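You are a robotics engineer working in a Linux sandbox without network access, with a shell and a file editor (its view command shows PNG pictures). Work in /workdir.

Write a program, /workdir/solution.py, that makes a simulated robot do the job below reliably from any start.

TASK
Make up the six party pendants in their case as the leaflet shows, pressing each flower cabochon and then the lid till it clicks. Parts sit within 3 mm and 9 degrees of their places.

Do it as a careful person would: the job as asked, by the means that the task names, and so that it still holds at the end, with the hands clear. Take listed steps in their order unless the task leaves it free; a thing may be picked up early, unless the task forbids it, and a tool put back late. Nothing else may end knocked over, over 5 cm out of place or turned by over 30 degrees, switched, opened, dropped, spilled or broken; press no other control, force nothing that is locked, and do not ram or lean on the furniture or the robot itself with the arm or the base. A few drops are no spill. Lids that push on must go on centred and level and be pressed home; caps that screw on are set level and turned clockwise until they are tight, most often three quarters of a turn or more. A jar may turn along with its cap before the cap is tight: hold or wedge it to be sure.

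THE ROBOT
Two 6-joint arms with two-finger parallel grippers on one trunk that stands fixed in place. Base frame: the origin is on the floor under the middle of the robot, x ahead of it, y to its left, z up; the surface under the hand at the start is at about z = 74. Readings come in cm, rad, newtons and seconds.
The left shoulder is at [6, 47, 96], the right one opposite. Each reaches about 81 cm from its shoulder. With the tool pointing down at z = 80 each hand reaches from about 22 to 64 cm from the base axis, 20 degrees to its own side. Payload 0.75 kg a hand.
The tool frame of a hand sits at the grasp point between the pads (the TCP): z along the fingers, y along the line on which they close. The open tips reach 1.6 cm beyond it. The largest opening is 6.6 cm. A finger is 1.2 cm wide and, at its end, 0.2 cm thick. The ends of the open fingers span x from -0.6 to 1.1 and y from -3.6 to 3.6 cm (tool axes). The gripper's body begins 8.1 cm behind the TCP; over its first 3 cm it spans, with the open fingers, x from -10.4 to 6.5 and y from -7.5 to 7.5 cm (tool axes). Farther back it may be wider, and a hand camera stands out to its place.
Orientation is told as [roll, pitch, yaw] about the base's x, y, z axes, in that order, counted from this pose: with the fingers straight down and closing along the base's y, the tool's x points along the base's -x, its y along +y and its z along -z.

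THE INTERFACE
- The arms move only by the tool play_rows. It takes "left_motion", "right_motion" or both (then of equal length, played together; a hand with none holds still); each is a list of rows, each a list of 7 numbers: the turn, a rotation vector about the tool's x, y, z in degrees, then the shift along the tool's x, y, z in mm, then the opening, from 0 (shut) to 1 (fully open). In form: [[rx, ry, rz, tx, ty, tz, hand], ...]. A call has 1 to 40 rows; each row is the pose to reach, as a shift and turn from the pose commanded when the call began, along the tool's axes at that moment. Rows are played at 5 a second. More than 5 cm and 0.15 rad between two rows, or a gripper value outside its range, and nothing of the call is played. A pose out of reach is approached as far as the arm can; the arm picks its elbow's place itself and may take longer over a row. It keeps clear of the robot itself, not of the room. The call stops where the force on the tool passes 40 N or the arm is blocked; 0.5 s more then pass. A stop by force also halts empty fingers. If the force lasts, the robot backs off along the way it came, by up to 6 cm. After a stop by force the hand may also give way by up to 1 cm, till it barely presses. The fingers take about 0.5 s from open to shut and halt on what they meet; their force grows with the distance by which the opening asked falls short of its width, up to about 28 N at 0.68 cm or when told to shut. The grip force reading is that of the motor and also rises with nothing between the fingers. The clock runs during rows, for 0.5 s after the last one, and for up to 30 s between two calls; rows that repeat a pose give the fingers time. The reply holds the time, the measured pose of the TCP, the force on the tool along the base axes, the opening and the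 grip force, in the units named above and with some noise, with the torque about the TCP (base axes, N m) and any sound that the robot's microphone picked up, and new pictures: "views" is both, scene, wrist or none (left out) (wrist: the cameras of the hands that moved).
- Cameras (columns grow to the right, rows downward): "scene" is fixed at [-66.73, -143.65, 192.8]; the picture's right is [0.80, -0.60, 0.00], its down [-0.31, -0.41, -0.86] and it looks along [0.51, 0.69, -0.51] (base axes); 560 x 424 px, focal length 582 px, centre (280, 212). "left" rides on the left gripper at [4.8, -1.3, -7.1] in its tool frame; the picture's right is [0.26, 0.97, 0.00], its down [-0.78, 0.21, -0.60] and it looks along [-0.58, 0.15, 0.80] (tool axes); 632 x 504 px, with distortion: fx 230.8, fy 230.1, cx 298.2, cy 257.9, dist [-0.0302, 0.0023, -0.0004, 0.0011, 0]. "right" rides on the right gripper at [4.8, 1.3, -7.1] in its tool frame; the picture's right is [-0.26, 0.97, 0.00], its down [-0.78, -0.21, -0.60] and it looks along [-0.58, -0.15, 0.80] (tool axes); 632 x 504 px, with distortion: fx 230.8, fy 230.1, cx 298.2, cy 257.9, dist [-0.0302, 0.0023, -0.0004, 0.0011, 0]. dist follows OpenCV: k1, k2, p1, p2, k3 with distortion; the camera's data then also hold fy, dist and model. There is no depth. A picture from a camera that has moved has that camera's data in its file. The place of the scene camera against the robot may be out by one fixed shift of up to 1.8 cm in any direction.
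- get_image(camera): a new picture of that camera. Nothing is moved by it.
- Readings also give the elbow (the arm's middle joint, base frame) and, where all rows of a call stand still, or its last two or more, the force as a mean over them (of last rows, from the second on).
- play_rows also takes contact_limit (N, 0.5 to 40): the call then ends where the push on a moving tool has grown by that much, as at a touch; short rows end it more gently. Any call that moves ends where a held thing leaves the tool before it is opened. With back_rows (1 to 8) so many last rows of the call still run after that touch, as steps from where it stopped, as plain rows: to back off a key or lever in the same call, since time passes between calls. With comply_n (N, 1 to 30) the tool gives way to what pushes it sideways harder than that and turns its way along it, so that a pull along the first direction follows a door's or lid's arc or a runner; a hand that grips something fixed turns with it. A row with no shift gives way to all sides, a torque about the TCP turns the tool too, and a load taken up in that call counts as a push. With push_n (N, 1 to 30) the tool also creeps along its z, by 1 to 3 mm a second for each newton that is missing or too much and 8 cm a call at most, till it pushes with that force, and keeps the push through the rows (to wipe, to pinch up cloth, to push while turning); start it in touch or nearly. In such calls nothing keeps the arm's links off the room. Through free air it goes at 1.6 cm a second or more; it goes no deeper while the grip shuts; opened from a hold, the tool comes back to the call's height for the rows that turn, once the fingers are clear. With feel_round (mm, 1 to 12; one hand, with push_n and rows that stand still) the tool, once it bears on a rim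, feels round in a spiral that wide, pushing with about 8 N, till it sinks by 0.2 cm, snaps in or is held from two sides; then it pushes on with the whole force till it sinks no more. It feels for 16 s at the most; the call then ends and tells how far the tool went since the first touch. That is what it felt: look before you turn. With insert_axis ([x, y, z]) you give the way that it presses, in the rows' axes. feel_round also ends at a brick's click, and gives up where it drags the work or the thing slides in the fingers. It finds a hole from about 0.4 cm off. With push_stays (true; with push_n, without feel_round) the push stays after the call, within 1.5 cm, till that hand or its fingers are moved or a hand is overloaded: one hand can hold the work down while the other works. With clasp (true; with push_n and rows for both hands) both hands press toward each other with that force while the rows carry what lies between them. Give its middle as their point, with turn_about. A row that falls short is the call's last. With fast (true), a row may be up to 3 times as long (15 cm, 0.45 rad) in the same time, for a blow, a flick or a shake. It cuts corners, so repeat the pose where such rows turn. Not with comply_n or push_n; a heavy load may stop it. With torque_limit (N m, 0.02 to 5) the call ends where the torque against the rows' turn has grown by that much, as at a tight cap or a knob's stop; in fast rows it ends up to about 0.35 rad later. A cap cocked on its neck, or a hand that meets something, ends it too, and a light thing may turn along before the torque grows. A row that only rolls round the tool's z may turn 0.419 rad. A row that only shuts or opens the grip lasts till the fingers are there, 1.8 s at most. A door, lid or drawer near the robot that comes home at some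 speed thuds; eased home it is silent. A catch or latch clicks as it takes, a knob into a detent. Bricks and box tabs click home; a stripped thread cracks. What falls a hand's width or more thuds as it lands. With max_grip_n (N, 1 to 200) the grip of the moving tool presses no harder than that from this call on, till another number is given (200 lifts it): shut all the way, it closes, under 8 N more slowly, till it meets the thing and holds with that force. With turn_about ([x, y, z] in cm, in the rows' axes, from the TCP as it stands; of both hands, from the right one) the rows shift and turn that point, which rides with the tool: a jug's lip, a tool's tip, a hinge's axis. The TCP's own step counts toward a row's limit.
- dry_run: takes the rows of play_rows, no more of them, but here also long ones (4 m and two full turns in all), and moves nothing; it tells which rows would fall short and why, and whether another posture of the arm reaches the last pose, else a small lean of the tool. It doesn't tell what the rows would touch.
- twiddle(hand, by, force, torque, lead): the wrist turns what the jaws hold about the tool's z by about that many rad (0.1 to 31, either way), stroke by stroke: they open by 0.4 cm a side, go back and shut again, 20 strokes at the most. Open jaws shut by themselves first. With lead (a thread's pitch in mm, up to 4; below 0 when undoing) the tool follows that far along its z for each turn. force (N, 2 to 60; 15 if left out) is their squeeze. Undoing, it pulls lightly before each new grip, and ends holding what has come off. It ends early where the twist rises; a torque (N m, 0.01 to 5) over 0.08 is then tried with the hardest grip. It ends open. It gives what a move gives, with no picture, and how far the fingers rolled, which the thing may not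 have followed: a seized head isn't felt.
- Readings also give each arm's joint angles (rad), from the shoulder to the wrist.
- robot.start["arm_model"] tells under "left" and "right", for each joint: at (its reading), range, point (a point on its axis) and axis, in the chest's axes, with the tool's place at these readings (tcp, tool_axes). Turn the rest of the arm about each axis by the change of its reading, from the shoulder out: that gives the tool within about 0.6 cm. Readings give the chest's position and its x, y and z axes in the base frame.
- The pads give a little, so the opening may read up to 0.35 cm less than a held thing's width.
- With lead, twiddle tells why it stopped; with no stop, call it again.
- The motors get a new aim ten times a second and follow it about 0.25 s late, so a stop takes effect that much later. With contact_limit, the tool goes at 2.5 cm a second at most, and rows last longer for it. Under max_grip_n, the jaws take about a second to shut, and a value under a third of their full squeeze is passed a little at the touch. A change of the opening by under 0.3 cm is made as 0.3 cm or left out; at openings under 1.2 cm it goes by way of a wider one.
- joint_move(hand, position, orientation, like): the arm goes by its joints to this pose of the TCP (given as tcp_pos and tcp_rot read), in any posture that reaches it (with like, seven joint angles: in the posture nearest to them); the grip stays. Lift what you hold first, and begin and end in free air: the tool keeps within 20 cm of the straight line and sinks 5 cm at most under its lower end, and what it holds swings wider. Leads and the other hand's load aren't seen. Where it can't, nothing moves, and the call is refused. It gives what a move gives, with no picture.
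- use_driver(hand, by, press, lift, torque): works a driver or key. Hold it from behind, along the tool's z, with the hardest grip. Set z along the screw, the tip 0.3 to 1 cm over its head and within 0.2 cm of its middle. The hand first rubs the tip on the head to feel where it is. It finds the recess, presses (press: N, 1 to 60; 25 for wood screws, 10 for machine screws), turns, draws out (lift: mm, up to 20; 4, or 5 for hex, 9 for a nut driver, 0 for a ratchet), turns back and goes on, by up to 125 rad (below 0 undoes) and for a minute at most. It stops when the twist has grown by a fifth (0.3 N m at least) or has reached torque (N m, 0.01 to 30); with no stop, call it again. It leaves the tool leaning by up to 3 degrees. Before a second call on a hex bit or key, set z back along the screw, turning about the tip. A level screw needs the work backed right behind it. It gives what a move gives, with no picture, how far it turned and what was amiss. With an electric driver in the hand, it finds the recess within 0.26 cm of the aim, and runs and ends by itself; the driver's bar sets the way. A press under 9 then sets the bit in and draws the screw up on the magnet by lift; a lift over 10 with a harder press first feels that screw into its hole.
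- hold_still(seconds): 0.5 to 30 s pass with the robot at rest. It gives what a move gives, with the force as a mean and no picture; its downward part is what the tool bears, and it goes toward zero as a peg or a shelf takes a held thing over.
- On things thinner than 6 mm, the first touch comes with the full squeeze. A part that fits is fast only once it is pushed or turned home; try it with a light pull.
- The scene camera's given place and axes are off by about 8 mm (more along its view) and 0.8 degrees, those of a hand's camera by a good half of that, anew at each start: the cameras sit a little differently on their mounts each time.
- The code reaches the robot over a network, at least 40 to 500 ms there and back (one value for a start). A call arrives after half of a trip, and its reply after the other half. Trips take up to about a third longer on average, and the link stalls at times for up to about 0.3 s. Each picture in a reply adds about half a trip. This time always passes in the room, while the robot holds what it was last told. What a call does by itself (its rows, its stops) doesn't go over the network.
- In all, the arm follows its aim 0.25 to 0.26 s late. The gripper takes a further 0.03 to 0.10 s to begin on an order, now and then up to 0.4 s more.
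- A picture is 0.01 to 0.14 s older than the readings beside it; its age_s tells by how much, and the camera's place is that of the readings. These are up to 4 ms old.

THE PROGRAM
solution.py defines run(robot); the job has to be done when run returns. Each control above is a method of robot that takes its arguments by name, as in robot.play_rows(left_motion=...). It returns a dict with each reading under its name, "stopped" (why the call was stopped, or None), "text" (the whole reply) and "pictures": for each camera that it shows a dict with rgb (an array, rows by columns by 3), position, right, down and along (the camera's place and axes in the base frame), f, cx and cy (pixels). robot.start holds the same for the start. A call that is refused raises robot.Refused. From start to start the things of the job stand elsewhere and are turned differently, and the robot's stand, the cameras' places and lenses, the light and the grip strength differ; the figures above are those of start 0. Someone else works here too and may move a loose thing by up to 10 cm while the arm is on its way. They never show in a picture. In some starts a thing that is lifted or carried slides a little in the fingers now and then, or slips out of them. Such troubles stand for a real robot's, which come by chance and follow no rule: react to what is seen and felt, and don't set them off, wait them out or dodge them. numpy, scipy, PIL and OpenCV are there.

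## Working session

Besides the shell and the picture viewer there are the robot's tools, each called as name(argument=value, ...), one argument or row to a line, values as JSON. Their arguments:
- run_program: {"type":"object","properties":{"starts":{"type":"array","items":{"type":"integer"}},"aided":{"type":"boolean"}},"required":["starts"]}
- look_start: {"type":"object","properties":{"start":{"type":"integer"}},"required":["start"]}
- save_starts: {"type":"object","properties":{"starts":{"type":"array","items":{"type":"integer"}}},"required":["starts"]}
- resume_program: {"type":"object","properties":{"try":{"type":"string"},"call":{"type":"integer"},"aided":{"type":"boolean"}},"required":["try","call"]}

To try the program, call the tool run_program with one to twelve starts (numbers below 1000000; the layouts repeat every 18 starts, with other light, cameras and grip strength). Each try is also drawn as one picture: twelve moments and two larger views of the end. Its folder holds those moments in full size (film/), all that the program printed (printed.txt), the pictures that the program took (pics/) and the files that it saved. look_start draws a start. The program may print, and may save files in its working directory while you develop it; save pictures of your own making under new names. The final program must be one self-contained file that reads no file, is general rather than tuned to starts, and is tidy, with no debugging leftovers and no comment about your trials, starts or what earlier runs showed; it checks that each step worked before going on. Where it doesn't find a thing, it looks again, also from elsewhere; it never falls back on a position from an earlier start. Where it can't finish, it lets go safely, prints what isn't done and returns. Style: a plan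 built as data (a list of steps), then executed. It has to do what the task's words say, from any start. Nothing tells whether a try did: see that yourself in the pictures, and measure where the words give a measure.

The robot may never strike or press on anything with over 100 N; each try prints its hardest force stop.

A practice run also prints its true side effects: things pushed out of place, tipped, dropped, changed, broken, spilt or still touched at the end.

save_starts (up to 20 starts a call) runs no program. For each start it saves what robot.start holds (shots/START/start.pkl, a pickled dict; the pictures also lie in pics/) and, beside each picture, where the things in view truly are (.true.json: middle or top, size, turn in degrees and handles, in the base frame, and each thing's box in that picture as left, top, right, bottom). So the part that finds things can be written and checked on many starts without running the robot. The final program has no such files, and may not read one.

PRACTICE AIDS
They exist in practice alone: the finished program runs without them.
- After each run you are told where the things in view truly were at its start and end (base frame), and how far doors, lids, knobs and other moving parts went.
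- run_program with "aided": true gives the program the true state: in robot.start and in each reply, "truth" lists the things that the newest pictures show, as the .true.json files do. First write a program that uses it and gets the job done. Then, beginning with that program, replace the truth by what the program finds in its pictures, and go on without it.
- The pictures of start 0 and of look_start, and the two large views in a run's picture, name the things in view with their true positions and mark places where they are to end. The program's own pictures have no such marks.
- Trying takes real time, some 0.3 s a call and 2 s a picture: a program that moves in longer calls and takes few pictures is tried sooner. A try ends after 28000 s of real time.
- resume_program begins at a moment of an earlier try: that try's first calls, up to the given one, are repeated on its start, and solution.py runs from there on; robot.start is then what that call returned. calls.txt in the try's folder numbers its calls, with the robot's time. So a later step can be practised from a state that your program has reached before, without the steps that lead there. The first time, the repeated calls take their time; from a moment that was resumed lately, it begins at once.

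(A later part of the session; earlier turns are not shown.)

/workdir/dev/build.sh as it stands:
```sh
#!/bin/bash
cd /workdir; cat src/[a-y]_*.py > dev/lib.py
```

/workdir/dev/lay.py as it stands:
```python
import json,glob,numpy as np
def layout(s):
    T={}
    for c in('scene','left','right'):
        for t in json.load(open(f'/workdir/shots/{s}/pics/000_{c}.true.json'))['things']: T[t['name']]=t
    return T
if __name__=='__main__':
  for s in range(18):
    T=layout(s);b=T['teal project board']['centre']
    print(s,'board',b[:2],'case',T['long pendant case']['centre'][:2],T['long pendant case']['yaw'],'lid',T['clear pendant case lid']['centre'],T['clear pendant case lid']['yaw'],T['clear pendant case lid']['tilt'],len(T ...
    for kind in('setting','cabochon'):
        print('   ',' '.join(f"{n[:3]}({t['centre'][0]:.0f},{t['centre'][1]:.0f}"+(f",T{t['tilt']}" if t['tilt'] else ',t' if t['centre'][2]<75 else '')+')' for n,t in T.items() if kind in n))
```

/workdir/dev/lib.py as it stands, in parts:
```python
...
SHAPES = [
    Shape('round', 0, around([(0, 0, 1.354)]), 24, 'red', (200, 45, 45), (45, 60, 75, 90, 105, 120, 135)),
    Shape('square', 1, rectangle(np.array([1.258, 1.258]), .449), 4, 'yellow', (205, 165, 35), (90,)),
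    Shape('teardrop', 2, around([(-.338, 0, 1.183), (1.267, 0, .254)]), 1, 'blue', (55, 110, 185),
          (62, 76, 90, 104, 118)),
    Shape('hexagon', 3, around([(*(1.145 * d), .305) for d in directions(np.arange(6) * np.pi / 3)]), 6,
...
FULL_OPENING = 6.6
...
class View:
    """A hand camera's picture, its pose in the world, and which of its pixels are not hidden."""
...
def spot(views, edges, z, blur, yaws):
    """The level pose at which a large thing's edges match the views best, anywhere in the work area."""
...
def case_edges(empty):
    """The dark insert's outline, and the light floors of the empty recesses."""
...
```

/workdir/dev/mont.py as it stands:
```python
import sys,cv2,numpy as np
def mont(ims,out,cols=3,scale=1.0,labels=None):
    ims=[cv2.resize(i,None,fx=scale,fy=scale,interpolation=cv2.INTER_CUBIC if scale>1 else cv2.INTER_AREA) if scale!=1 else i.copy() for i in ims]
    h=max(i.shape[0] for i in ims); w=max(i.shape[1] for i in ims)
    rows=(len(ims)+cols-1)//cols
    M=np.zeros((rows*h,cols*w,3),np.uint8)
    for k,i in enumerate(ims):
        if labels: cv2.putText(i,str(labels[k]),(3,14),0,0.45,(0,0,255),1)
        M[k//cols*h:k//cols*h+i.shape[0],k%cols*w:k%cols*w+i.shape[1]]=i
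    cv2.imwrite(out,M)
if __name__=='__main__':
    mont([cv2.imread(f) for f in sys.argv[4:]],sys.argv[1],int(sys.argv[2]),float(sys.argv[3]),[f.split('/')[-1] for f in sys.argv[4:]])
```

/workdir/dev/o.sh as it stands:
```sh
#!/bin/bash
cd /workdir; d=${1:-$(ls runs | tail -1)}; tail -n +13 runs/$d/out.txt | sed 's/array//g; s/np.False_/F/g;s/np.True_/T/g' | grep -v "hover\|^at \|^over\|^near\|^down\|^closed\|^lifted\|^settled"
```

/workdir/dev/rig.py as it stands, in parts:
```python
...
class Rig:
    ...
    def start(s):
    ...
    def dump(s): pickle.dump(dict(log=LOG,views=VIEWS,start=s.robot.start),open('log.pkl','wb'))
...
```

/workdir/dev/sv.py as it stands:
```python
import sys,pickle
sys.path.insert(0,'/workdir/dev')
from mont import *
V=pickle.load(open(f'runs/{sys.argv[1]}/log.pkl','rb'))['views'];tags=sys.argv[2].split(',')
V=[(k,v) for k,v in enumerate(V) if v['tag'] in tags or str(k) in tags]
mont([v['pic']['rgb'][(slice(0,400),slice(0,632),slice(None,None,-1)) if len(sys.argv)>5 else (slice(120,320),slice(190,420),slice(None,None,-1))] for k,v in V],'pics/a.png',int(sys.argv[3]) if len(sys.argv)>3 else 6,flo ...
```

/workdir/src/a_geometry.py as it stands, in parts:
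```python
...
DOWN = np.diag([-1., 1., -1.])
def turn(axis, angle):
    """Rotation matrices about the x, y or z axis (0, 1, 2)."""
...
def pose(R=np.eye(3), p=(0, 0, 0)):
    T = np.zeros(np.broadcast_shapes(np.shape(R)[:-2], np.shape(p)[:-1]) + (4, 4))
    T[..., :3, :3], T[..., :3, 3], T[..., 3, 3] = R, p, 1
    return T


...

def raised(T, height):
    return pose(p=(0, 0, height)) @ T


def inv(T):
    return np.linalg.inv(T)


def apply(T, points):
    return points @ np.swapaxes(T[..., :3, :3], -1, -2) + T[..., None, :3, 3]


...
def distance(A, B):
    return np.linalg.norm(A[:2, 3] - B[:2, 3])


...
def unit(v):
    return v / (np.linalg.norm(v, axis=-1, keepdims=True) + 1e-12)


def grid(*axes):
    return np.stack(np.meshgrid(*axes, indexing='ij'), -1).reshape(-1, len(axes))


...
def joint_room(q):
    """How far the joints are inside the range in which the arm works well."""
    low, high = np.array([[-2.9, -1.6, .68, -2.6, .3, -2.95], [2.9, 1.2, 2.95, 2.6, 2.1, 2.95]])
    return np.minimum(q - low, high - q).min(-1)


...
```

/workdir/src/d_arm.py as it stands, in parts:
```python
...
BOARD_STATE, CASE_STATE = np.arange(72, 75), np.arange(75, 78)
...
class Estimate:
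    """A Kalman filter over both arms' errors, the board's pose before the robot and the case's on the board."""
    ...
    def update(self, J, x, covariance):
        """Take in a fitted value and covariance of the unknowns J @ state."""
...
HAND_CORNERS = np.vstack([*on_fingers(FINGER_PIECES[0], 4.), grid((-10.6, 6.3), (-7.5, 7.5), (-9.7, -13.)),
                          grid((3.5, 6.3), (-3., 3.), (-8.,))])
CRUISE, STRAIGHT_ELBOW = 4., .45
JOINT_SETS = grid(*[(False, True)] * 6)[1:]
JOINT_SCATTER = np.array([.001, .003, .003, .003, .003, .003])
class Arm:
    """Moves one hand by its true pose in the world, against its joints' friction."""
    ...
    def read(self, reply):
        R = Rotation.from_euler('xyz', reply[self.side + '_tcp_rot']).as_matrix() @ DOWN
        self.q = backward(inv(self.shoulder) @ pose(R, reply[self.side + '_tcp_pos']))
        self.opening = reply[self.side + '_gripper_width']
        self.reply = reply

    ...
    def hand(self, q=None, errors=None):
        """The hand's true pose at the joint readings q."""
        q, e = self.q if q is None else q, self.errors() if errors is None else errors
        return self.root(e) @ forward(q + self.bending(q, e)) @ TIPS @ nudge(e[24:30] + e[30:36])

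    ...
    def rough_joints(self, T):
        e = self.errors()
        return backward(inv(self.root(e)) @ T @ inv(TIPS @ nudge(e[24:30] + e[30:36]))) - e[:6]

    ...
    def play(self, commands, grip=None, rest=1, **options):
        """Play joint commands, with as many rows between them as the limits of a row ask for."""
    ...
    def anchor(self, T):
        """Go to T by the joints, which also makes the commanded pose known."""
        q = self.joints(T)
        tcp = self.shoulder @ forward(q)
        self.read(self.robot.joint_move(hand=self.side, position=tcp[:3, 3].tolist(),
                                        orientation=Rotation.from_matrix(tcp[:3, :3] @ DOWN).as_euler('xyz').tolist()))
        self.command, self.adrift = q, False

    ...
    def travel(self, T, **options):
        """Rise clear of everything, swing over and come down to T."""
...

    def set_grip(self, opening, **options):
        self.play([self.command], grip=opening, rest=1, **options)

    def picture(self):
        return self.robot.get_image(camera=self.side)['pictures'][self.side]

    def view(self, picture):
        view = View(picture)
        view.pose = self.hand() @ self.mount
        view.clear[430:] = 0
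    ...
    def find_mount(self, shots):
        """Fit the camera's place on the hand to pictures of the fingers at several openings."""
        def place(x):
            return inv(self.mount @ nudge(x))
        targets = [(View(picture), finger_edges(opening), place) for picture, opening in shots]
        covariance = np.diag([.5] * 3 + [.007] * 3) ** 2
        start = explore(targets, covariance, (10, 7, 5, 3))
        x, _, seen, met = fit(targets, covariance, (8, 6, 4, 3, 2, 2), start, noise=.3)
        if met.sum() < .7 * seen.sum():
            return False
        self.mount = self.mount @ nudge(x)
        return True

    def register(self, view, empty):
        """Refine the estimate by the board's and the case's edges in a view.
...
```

```bash
cd /workdir; tail -n +13 runs/013_start2/out.txt | sed 's/array//g; s/np.False_/F/g;s/np.True_/T/g' | cut -c1-260; python3 dev/sv.py 013_start2 lidL,lidR,relL,relR,pressed 4 0.6 full
```

```text
[-7.333  0.     0.03 ]
[-7.489  0.074  0.009] [0.572]
(0, ([[-0.   , -1.   ,  0.   , -0.   ],
       [-1.   ,  0.   ,  0.   ,  0.954],
       [ 0.   ,  0.   , -1.   ,  0.9  ],
       [ 0.   ,  0.   ,  0.   ,  1.   ]]), 3.141592653589793, 0)
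lid hover [ 0.004  0.024 -0.01   0.003 -0.     0.001] [0.935]
down [-0.038 -0.068  0.008]
settle True 3 [-0.018  0.017 -0.034]
at [ 0.008  0.058  0.004 -0.     0.002 -0.001] [0.937] [ 0.068  0.003  0.019  0.002  0.001 -0.002]
closed 5.81 5.899920002666631 31.9 [ 0.069 -0.085  0.01 ]
closed [ 0.1   -0.021  0.002 -0.001  0.002  0.002] [0.936] [ 0.179 -0.013  0.004  0.011  0.006 -0.002]
lifted [-0.001 -0.033 -0.    -0.003  0.001  0.   ] [0.941] 5.81 (F, 0, ([ 86, 140]), ([ 82, 133]))
aid 0.0 0.08289849150731088
aid 1.3 0.06337855997533626
aid 1.56 0.1855732435479972
aid 1.82 0.31425884926961045
aid 2.08 0.4140692099076576
aid 2.34 0.4780096750338614
aid 2.6 0.5368776142615187
aid 2.8600000000000003 0.5884292421888077
aid 3.12 0.548751232670956
aid 3.38 0.45418630326311105
aid 3.64 0.08767693234653029
aid 4.16 0.29770407851313463
aid 4.42 0.5180085293148498
aid 4.68 0.6042306977993296
aid 4.94 0.555706807764192
aid 5.2 0.49906686870588446
aid 5.46 0.43655125528621386
aid 5.720000000000001 0.3571681318997607
aid 5.98 0.22821148381922618
aid 6.24 0.10273197613088214
settle True 3 [ 0.069 -0.141  2.49   0.     0.001  0.002]
seen [ 0.031 -0.32   2.398  0.001  0.013  0.002] [0.934 0.989] (F, 0, ([ 87, 350]), ([ 81, 316])) (T, 2, ([75]), ([64])) [([47.1, 3.7, 79.3], -90.0, 0)]
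settle True 3 [ 0.    -0.085  1.136 -0.001  0.01   0.   ]
seen [ 0.04  -0.111  1.213 -0.001  0.013  0.   ] [0.924 0.989] (T, 0, ([ 66, 342]), ([ 61, 300])) (T, 2, ([75]), ([64])) [([47.1, 3.9, 78.1], -90.0, 1)]
settle True 13 [-0.03   0.026  0.95   0.002  0.017  0.001]
seen [ 0.009 -0.034  1.01   0.001 -0.01   0.004] [0.934 0.989] (T, 0, ([ 63, 337]), ([ 59, 295])) (F, 0, ([ 76, 143]), ([65, 87])) [([47.0, 4.0, 77.9], -90.0, 0)]
settle True 7 [-0.008  0.003  0.951 -0.    -0.01  -0.002]
seen [-0.02   0.013  0.945 -0.007 -0.004 -0.004] [0.905 1.   ] (F, 0, ([ 61, 332]), ([ 56, 279])) (F, 0, ([ 75, 144]), ([ 64, 132])) [([47.0, 4.0, 77.8], -90.0, 1)]
None
released [ 0.003  0.025  0.064  0.004 -0.011 -0.003] [0.879 0.98 ] [([47.0, 4.0, 76.9], -90.0, 0)]
press pitch 0.15
0 [ 0.171 -0.019  0.115] [-0.119  0.014] [4.4, -5.3, 5.2] None [] {}
3 [ 0.116  0.053 -0.107] [-0.201 -0.024] [11.7, -11.8, 8.9] None [] {}
6 [ 0.076  0.113 -0.088] [-0.254 -0.103] [-3.0, 3.2, 9.1] None [] {}
9 [ 0.054  0.116 -0.089] [-0.292 -0.184] [9.6, -9.5, 12.4] None [] {}
12 [ 0.045  0.12  -0.09 ] [-0.323 -0.268] [15.0, -14.5, 14.2] None [] {}
15 [ 0.03   0.144 -0.112] [-0.344 -0.369] [15.9, -17.1, 17.1] None [] {}
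18 [-0.049  0.181 -0.129] [-0.31  -0.496] [-6.7, 7.3, 17.4] None [] {}
21 [-0.056  0.191 -0.132] [-0.271 -0.629] [3.3, -3.0, 19.3] None [] {}
24 [-0.081  0.21  -0.217] [-0.214 -0.777] [-1.8, 3.7, 22.4] None ['heard: snap'] {'heard': 'snap'}
27 [-0.099  0.23  -0.22 ] [-0.144 -0.938] [-11.7, 11.4, 23.9] None [] {}
pressed [ 0.122 -0.068 -0.932 -0.013 -0.118  0.006] [0.599] [([46.8, 4.2, 76.8], -90.0, 0)]
lid [([46.8, 4.2, 76.8], -90.0, 0)]
```

View /workdir/pics/a.png

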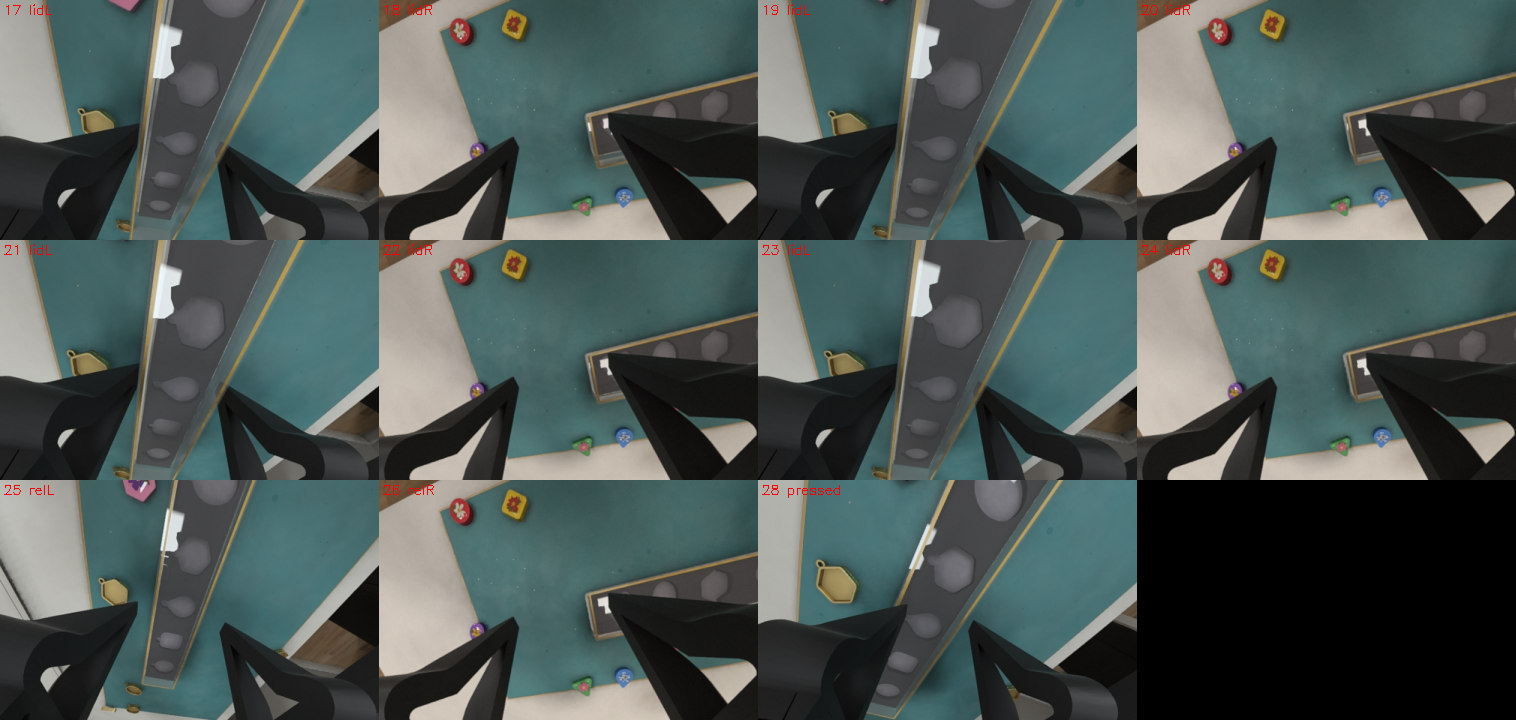

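View /workdir/runs/013_start2/film.png

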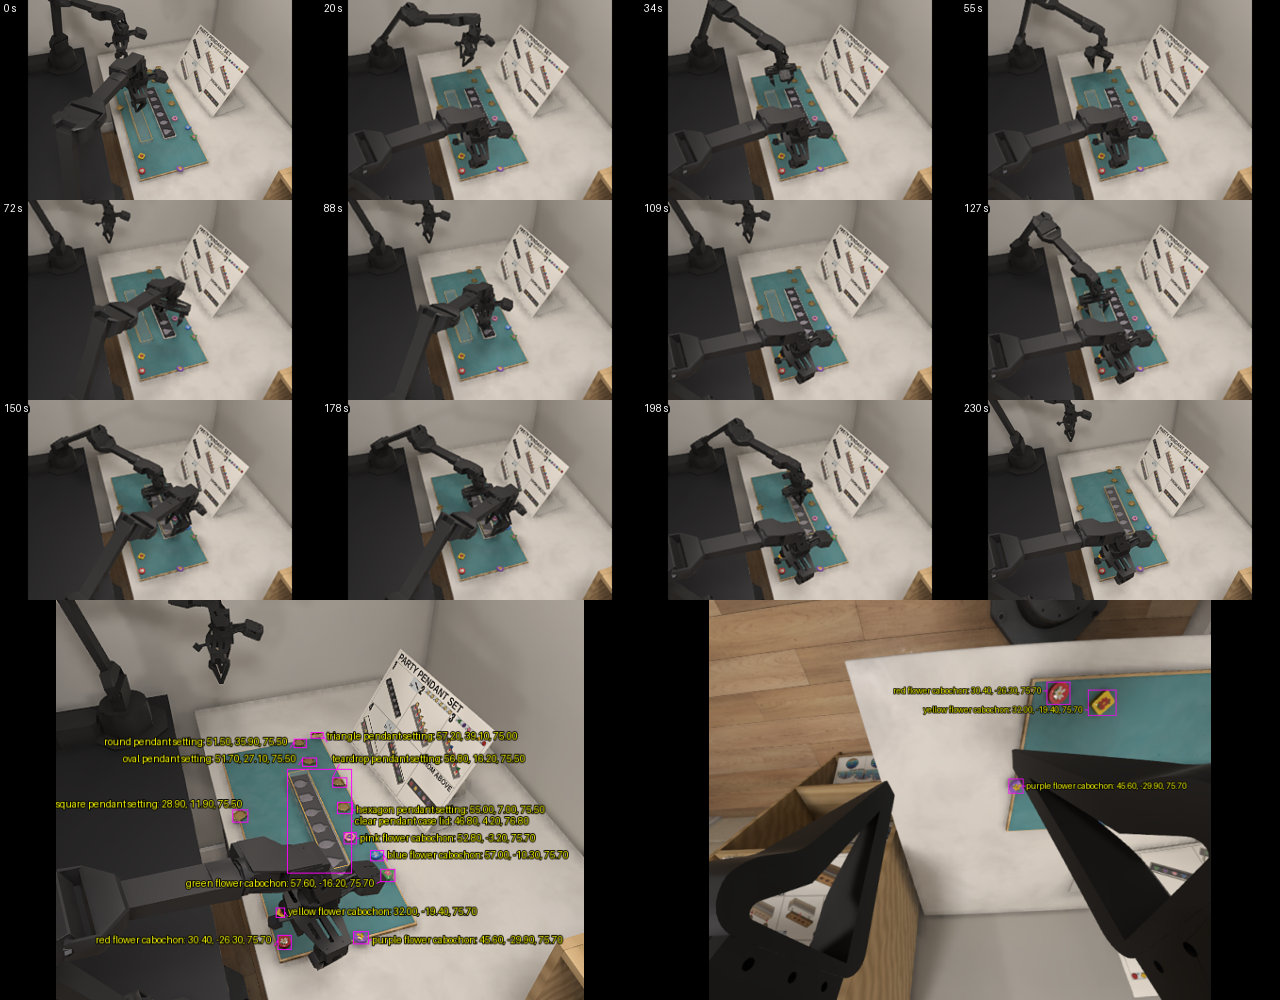

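```bash
cd /workdir; python3 - <<'E'
p='src/d_arm.py';s=open(p).read()
s=s.replace('''    def set_grip(''','''    def room(self, T):
        """How far the joints are inside their ranges at hand poses; below 0 also near the stand or the leaflet."""
        corners = apply(T, HAND_CORNERS)
        x, z = corners[..., 0], corners[..., 2]
        free = np.minimum(x + self.estimate.state[BOARD_STATE][0] - STAND_FRONT + np.maximum(z - 14, 0),
                          LEAFLET_FRONT + .35 * z - x).min(-1)
        return np.minimum(joint_room(self.rough_joints(T)), free)

    def aim(self, point, away):
        """A cost and the best hand pose for seeing a point from above at some distance."""
        sight = self.mount[:3, :3] @ unit(np.array([0, -.45, 1]))
        poses = pose(ATTITUDES, point - ATTITUDES @ (self.mount[:3, 3] + away * sight))
        room, swing = self.room(poses), abs(self.rough_joints(poses) - self.q).max(1)
        low = apply(poses, HAND_CORNERS)[..., 2].min(1) < CRUISE - .5
        cost = np.arccos(-(ATTITUDES @ sight)[:, 2]) + .08 * swing - np.minimum(room, .15) + 9 * (low | (room < 0))
        return cost.min(), poses[cost.argmin()]

    def set_grip(''')
s=s.replace("JOINT_SETS = ","STAND_FRONT, LEAFLET_FRONT = 16., 24.\nATTITUDES = np.array([downward(0, 0, 0, yaw, pitch)[:3, :3]\n                      for yaw, pitch in grid(np.radians(np.arange(0, 360, 15)), np.linspace(-.7, .7, 15))])\nJOINT_SETS = ",1)
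s=s.replace('''        if met.sum() < .7''','''        if met.sum() < .7''')
open(p,'w').write(s)
p='src/a_geometry.py';s=open(p).read()
s=s.replace('''def raised(''','''def downward(x, y, z, yaw=0., pitch=0.):
    """A hand pose with the fingers down; with a pitch they point away from the camera's side."""
    return pose(turn(2, yaw) @ DOWN @ turn(1, -pitch), (x, y, z))


def raised(''')
open(p,'w').write(s)
E
cat > src/g_scene.py <<'E'
# ---------------------------------------------------------------- looking about

SIDES = {'left': 1, 'right': -1}
SURVEY = [(9, 8), (-9, 8), (-9, 29), (9, 29)]
CALIBRATION = [(-4, 10, 7, 0, .3), (-2, 12, 9, -1.6, 0), (3, 16, 7, 1.2, 0), (0, 24, 9, -2.4, -.2)]


class Scene:
    """The two arms, and what their cameras have shown of the work."""

    def __init__(self, robot):
        self.estimate = Estimate()
        self.arms = [Arm(robot, side, self.estimate) for side in SIDES]
        self.empty = list(SHAPES)
        self.views = []

    def rest_pose(self, arm):
        return inv(self.estimate.board) @ downward(32, 42 * SIDES[arm.side], 22, -.2 * SIDES[arm.side])

    def look(self, arm):
        view = arm.view()
        view.met = arm.register(view, self.empty)
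        self.views.append(view)
        return view

    def calibrate(self):
        for arm in self.arms:
            arm.anchor(self.rest_pose(arm))
            wide = arm.picture(), arm.opening
            arm.set_grip(2.5)
            arm.find_mount([wide, (arm.picture(), arm.opening)])
            arm.set_grip(FULL_OPENING)
        for arm in self.arms:
            sign = SIDES[arm.side]
            arm.travel(inv(self.estimate.board) @ downward(42, 14 * sign, 24, 0, -.3))
            if sign == 1:
                self.estimate.state[BOARD_STATE] += spot([arm.view()], board_edges, 0, 1., np.arange(-.6, .61, .05))
                self.estimate.state[CASE_STATE] = spot([arm.view()], case_edges(SHAPES), 1.2, .4, np.arange(-1.5, 1.51, .05))
            self.look(arm)
            for x, y, z, yaw, pitch in CALIBRATION:
                T = downward(x, y * sign, z, yaw * sign, -pitch)
                if arm.room(T) > 0:
                    arm.travel(T)
                    self.look(arm)
            arm.travel(self.rest_pose(arm))
E
python3 - <<'E'
import numpy as np,sys
sys.path.insert(0,'/workdir/dev')
from lib import *
print((DOWN@turn(1,.3))[:,2],(DOWN@turn(1,.3))[:,0])
E
```

```text
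[-0.29552021  0.         -0.95533649] [-0.95533649  0.          0.29552021]
```

```bash
cd /workdir; python3 - <<'E'
p='src/a_geometry.py';s=open(p).read()
s=s.replace('''with a pitch they point away from the camera's side."""
    return pose(turn(2, yaw) @ DOWN @ turn(1, -pitch)''','''a pitch raises the camera's side."""
    return pose(turn(2, yaw) @ DOWN @ turn(1, pitch)''')
open(p,'w').write(s)
p='src/g_scene.py';s=open(p).read()
s=s.replace("24, 0, -.3)","24, 0, .3)").replace("yaw * sign, -pitch","yaw * sign, pitch")
open(p,'w').write(s)
p='src/d_arm.py';s=open(p).read()
s=s.replace('''        return self.robot.get_image(camera=self.side)['pictures'][self.side]

    def view(self, picture):
        view = View(picture)
''','''        self.play([self.command], rest=0, views='wrist')
        return self.reply['pictures'][self.side]

    def view(self):
        view = View(self.picture())
''')
open(p,'w').write(s)
E
dev/build.sh
cat > solution.py <<'E'
import sys,pickle
sys.path.insert(0,'/workdir/dev')
from lib import *
from lay import layout
np.set_printoptions(precision=3,suppress=True,linewidth=170)
def run(robot):
  S=Scene(robot);out=open('out.txt','w');D=[];truth={t['name']:t for t in robot.start['truth']}
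  look=S.look
  def lk(a,tag='cal'):
    v=look(a);truth.update({t['name']:t for t in a.reply.get('truth',[])})
    D.append(dict(tag=tag,side=a.side,pic=a.reply['pictures'][a.side],pose=v.pose,clear=np.packbits(v.clear),case=S.estimate.case,board=S.estimate.board));print(tag,a.side,v.met,a.info,a.hand()[:3,3],file=out,flush=True);return v
  S.look=lk
  try:
    S.calibrate();rng=np.random.default_rng(0)
    for a in S.arms:
      for x,y in SURVEY:
        c,T=a.aim(np.array([x,y*SIDES[a.side],0]),27);print(c,file=out);a.travel(T,grip=6.6);lk(a,'survey')
      a.travel(S.rest_pose(a))
    b=np.array(truth['teal project board']['centre'])+(0,0,.55)
    for a in S.arms:
      for n,t in list(truth.items()):
        if 'setting' in n or 'cabochon' in n:
          p=t['centre']-b+rng.normal(size=3)*(.5,.5,0);p[2]=0
          best=min(S.arms,key=lambda a:a.aim(p,14.5)[0]-.002*p[1]*SIDES[a.side]*10)
          if best is a:
            c,T=a.aim(p,14.5);print(c,file=out);a.travel(T);lk(a,n)
      a.travel(S.rest_pose(a))
  finally: pickle.dump(dict(views=D,truth=truth),open('data.pkl','wb'))
E
```

```text
(no output)
```

run_program(
  starts=[14,16],
  aided=true,
)

```text
start 14: the program ran to its end; ended at 209 s after 89 calls; force stops 0; side effects: none; picture: runs/014_start14/film.png
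truly, at the start (base frame, cm): round pendant setting middle [51.9, 33.4, 75.5], turned -78.0 degrees; square pendant setting middle [27.0, 11.8, 74.9], turned -95.0 degrees; hexagon pendant setting middle [42.5, 38.9, 75.1], turned -3.0 degrees; oval pendant setting middle [32.0, 30.2, 75.5], turned -65.0 degrees; triangle pendant setting middle [29.7, 39.2, 74.8], turned -65.0 degrees; red flower cabochon middle [52.5, -34.3, 74.6], turned 149.0 degrees; yellow flower cabochon middle [52.1, -19.4, 75.7], turned -149.0 degrees; blue flower cabochon middle [52.6, 12.6, 75.7], turned -5.0 degrees; pink flower cabochon middle [57.9, -18.3, 75.7], turned 85.0 degrees; purple flower cabochon middle [39.3, -26.8, 75.7], turned -160.0 degrees; green flower cabochon middle [27.2, -28.5, 74.9], turned 81.0 degrees; clear pendant case lid middle [36.0, 4.0, 76.2], turned -90.0 degrees; teal project board middle [43.5, 4.0, 74.5], turned -90.0 degrees; long pendant case middle [47.0, 4.0, 75.8], turned -90.0 degrees
truly, at the end (base frame, cm): round pendant setting middle [47.8, 27.4, 75.5], turned -78.0 degrees; square pendant setting middle [27.0, 11.8, 74.9], turned -95.0 degrees; teardrop pendant setting middle [54.0, 7.2, 75.5], turned -101.0 degrees; hexagon pendant setting middle [42.5, 38.9, 75.1], turned -3.0 degrees; oval pendant setting middle [32.0, 30.2, 75.5], turned -65.0 degrees; triangle pendant setting middle [29.7, 39.2, 74.8], turned -65.0 degrees; red flower cabochon middle [52.5, -34.3, 74.6], turned 149.0 degrees; yellow flower cabochon middle [52.1, -19.4, 75.7], turned -149.0 degrees; blue flower cabochon middle [52.6, 12.6, 75.7], turned -5.0 degrees; pink flower cabochon middle [57.9, -18.3, 75.7], turned 85.0 degrees; purple flower cabochon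 middle [39.3, -26.8, 75.7], turned -160.0 degrees; green flower cabochon middle [27.2, -28.5, 74.9], turned 81.0 degrees; clear pendant case lid middle [36.0, 4.0, 76.2], turned -90.0 degrees

start 16: the program ran to its end; ended at 186 s after 82 calls; force stops 0; side effects: none; picture: runs/014_start16/film.png
truly, at the start (base frame, cm): round pendant setting middle [37.5, 17.7, 75.0], turned 179.0 degrees; square pendant setting middle [64.9, 20.3, 75.5], turned 61.0 degrees; teardrop pendant setting middle [39.4, 24.0, 75.5], turned -91.0 degrees; oval pendant setting middle [46.4, 32.8, 75.5], turned 76.0 degrees; triangle pendant setting middle [69.2, 30.8, 75.0], turned -40.0 degrees; red flower cabochon middle [58.9, -28.5, 75.7], turned -57.0 degrees; yellow flower cabochon middle [39.7, -31.8, 74.6], turned -73.0 degrees; blue flower cabochon middle [59.5, -17.8, 75.7], turned -48.0 degrees; pink flower cabochon middle [38.7, -12.5, 75.7], turned -16.0 degrees; purple flower cabochon middle [50.4, -34.9, 74.6], turned 58.0 degrees; green flower cabochon middle [70.2, -21.3, 74.9], turned -47.0 degrees; clear pendant case lid middle [46.0, 4.0, 76.2], turned -90.0 degrees; teal project board middle [53.5, 4.0, 74.5], turned -90.0 degrees; long pendant case middle [57.0, 4.0, 75.8], turned -90.0 degrees
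truly, at the end (base frame, cm): round pendant setting middle [37.5, 17.7, 75.0], turned 179.0 degrees; square pendant setting middle [64.9, 20.3, 75.5], turned 61.0 degrees; teardrop pendant setting middle [39.4, 24.0, 75.5], turned -91.0 degrees; hexagon pendant setting middle [52.6, 35.6, 75.5], turned 20.0 degrees; oval pendant setting middle [46.4, 32.8, 75.5], turned 76.0 degrees; triangle pendant setting middle [69.2, 30.8, 75.0], turned -40.0 degrees; red flower cabochon middle [58.9, -28.5, 75.7], turned -57.0 degrees; yellow flower cabochon middle [39.7, -31.8, 74.6], turned -73.0 degrees; blue flower cabochon middle [59.5, -17.8, 75.7], turned -48.0 degrees; pink flower cabochon middle [38.7, -12.5, 75.7], turned -16.0 degrees; purple flower cabochon middle [50.4, -34.9, 74.6], turned 58.0 degrees; green flower cabochon middle [70.2, -21.3, 74.9], turned -47.0 degrees; clear pendant case lid middle [46.0, 4.0, 76.2], turned -90.0 degrees
```

```bash
cd /workdir; sed 's/array//g; s/np.False_/F/g;s/np.True_/T/g' runs/014_start16/out.txt | grep -v "^0\.\|^-0" | cut -c1-150; cat > dev/sd.py <<'E'
import sys,pickle
sys.path.insert(0,'/workdir/dev')
from mont import *
V=pickle.load(open(f'runs/{sys.argv[1]}/data.pkl','rb'))['views']
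V=[(k,v) for k,v in enumerate(V) if any(t in v['tag'] for t in sys.argv[2].split(','))]
mont([v['pic']['rgb'][(slice(0,400),slice(0,632),slice(None,None,-1)) if len(sys.argv)>5 else (slice(80,240),slice(215,385),slice(None,None,-1))] for k,v in V],'pics/a.png',int(sys.argv[3]),float(sys.argv[4]),[f"{k} {v['tag']}" for k,v in V])
E
python3 dev/sd.py 014_start16 survey 4 .6 full; cp pics/a.png pics/b.png;  python3 dev/sd.py 014_start14 setting,cab 6 1.4
```

```text
cal left True (T, 0, ([165, 272]), ([152, 270])) [-11.346  10.24   24.134]
cal left True (T, 0, ([167, 469]), ([158, 444])) [-2.051 12.537  8.849]
cal left True (T, 0, ([ 91, 143]), ([ 78, 127])) [ 2.794 16.073  6.945]
cal left True (T, 0, ([159,  99]), ([151,  92])) [-0.081 24.046  8.607]
cal right True (T, 0, ([166, 129]), ([159, 127])) [-11.473 -18.011  24.382]
cal right True (T, 0, ([157,  66]), ([149,  64])) [ -0.014 -24.168   8.704]
survey left True (F, 0, ([208, 494]), ([195, 482])) [ 4.512 10.093 16.851]
survey left True (F, 0, ([142, 346]), ([131, 334])) [-11.882   8.818  16.884]
survey left True (F, 0, ([143, 487]), ([137, 453])) [-12.104  28.053  17.157]
survey left True (F, 0, ([212,  94]), ([205,  82])) [ 5.955 28.824 17.275]
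survey right True (T, 0, ([181, 475]), ([170, 468])) [  2.187 -10.406  16.078]
survey right True (F, 0, ([ 96, 225]), ([ 89, 223])) [-10.826  -9.09   17.157]
survey right True (F, 0, ([109, 373]), ([104, 352])) [-10.865 -28.444  17.353]
survey right True (F, 0, ([150, 396]), ([143, 371])) [  6.696 -29.349  17.393]
round pendant setting left True (F, 0, ([ 62, 181]), ([ 59, 166])) [-16.669  10.538   4.83 ]
square pendant setting left True (F, 0, ([ 90, 223]), ([ 64, 190])) [ 8.219 16.01   4.538]
teardrop pendant setting left None (F, 0, ([26, 35]), ([21, 34])) [-16.197  18.925   4.826]
oval pendant setting left True (F, 0, ([ 66, 143]), ([ 62, 127])) [-9.761 26.316  4.873]
triangle pendant setting left True (F, 0, ([96, 58]), ([93, 56])) [11.481 25.794  4.551]
hexagon pendant setting left None (F, 0, ([101,   4]), ([97,  4])) [-2.767 29.433  4.651]
red flower cabochon right None (F, 0, ([48,  0]), ([44,  0])) [  5.571 -34.599   4.865]
yellow flower cabochon right None (F, 0, ([81,  0]), ([76,  0])) [-12.058 -35.938   4.97 ]
blue flower cabochon right None (F, 0, ([50, 36]), ([46, 35])) [  5.914 -24.477   4.859]
pink flower cabochon right None (F, 0, ([72,  0]), ([60,  0])) [-13.571 -18.882   4.799]
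purple flower cabochon right None (F, 0, ([25,  0]), ([22,  0])) [ -2.003 -40.589   5.104]
green flower cabochon right True (F, 0, ([68, 90]), ([64, 87])) [ 14.796 -27.035   4.049]
```

View /workdir/pics/b.png

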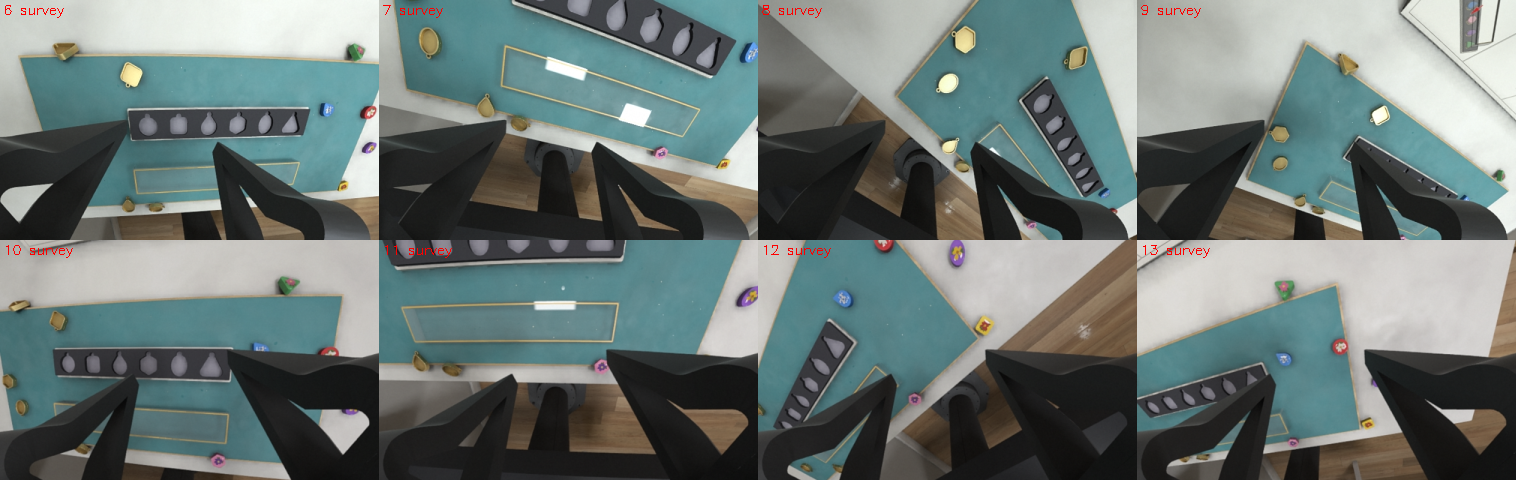

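View /workdir/pics/a.png

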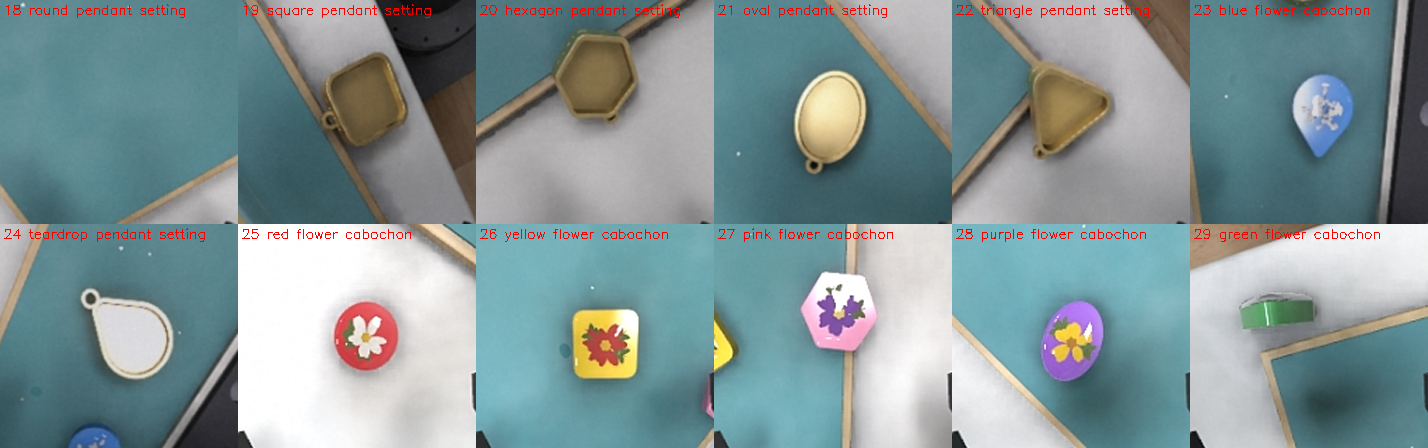

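```bash
cd /workdir; python3 - <<'E'
p='src/d_arm.py';s=open(p).read()
a=s.index("    def aim(");b=s.index("    def set_grip")
s=s[:a]+'''    def aim(self, point, away, offsets=(0.,)):
        """A cost and the best hand poses for seeing a point from above, at some distance and offsets sideways."""
        sight = self.mount[:3, :3] @ unit(np.array([0, -.45, 1]))
        poses = np.array([pose(ATTITUDES, point - ATTITUDES @ (self.mount[:3, 3] + away * sight + (0, y, 0)))
                          for y in offsets])
        room, swing = self.room(poses).min(0), abs(self.rough_joints(poses[0]) - self.q).max(1)
        low = apply(poses[0], HAND_CORNERS)[..., 2].min(1) < CRUISE - .5
        cost = np.arccos(-(ATTITUDES @ sight)[:, 2]) + .08 * swing - np.minimum(room, .15) + 9 * (low | (room < 0))
        return cost.min(), poses[:, cost.argmin()]

'''+s[b:]
open(p,'w').write(s)
s=open('solution.py').read()
s=s.replace("a.travel(T,grip=6.6)","a.travel(T[0],grip=6.6)").replace("a.aim(p,14.5)","a.aim(p,14.5,(-3,3))").replace("a.travel(T);lk(a,n)","a.travel(T[0]);lk(a,n);a.travel(T[1]);lk(a,n)")
s=s.replace("case=S.estimate.case,","truth=dict(truth),case=S.estimate.case,")
open('solution.py','w').write(s)
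E
dev/build.sh
```

```text
(no output)
```

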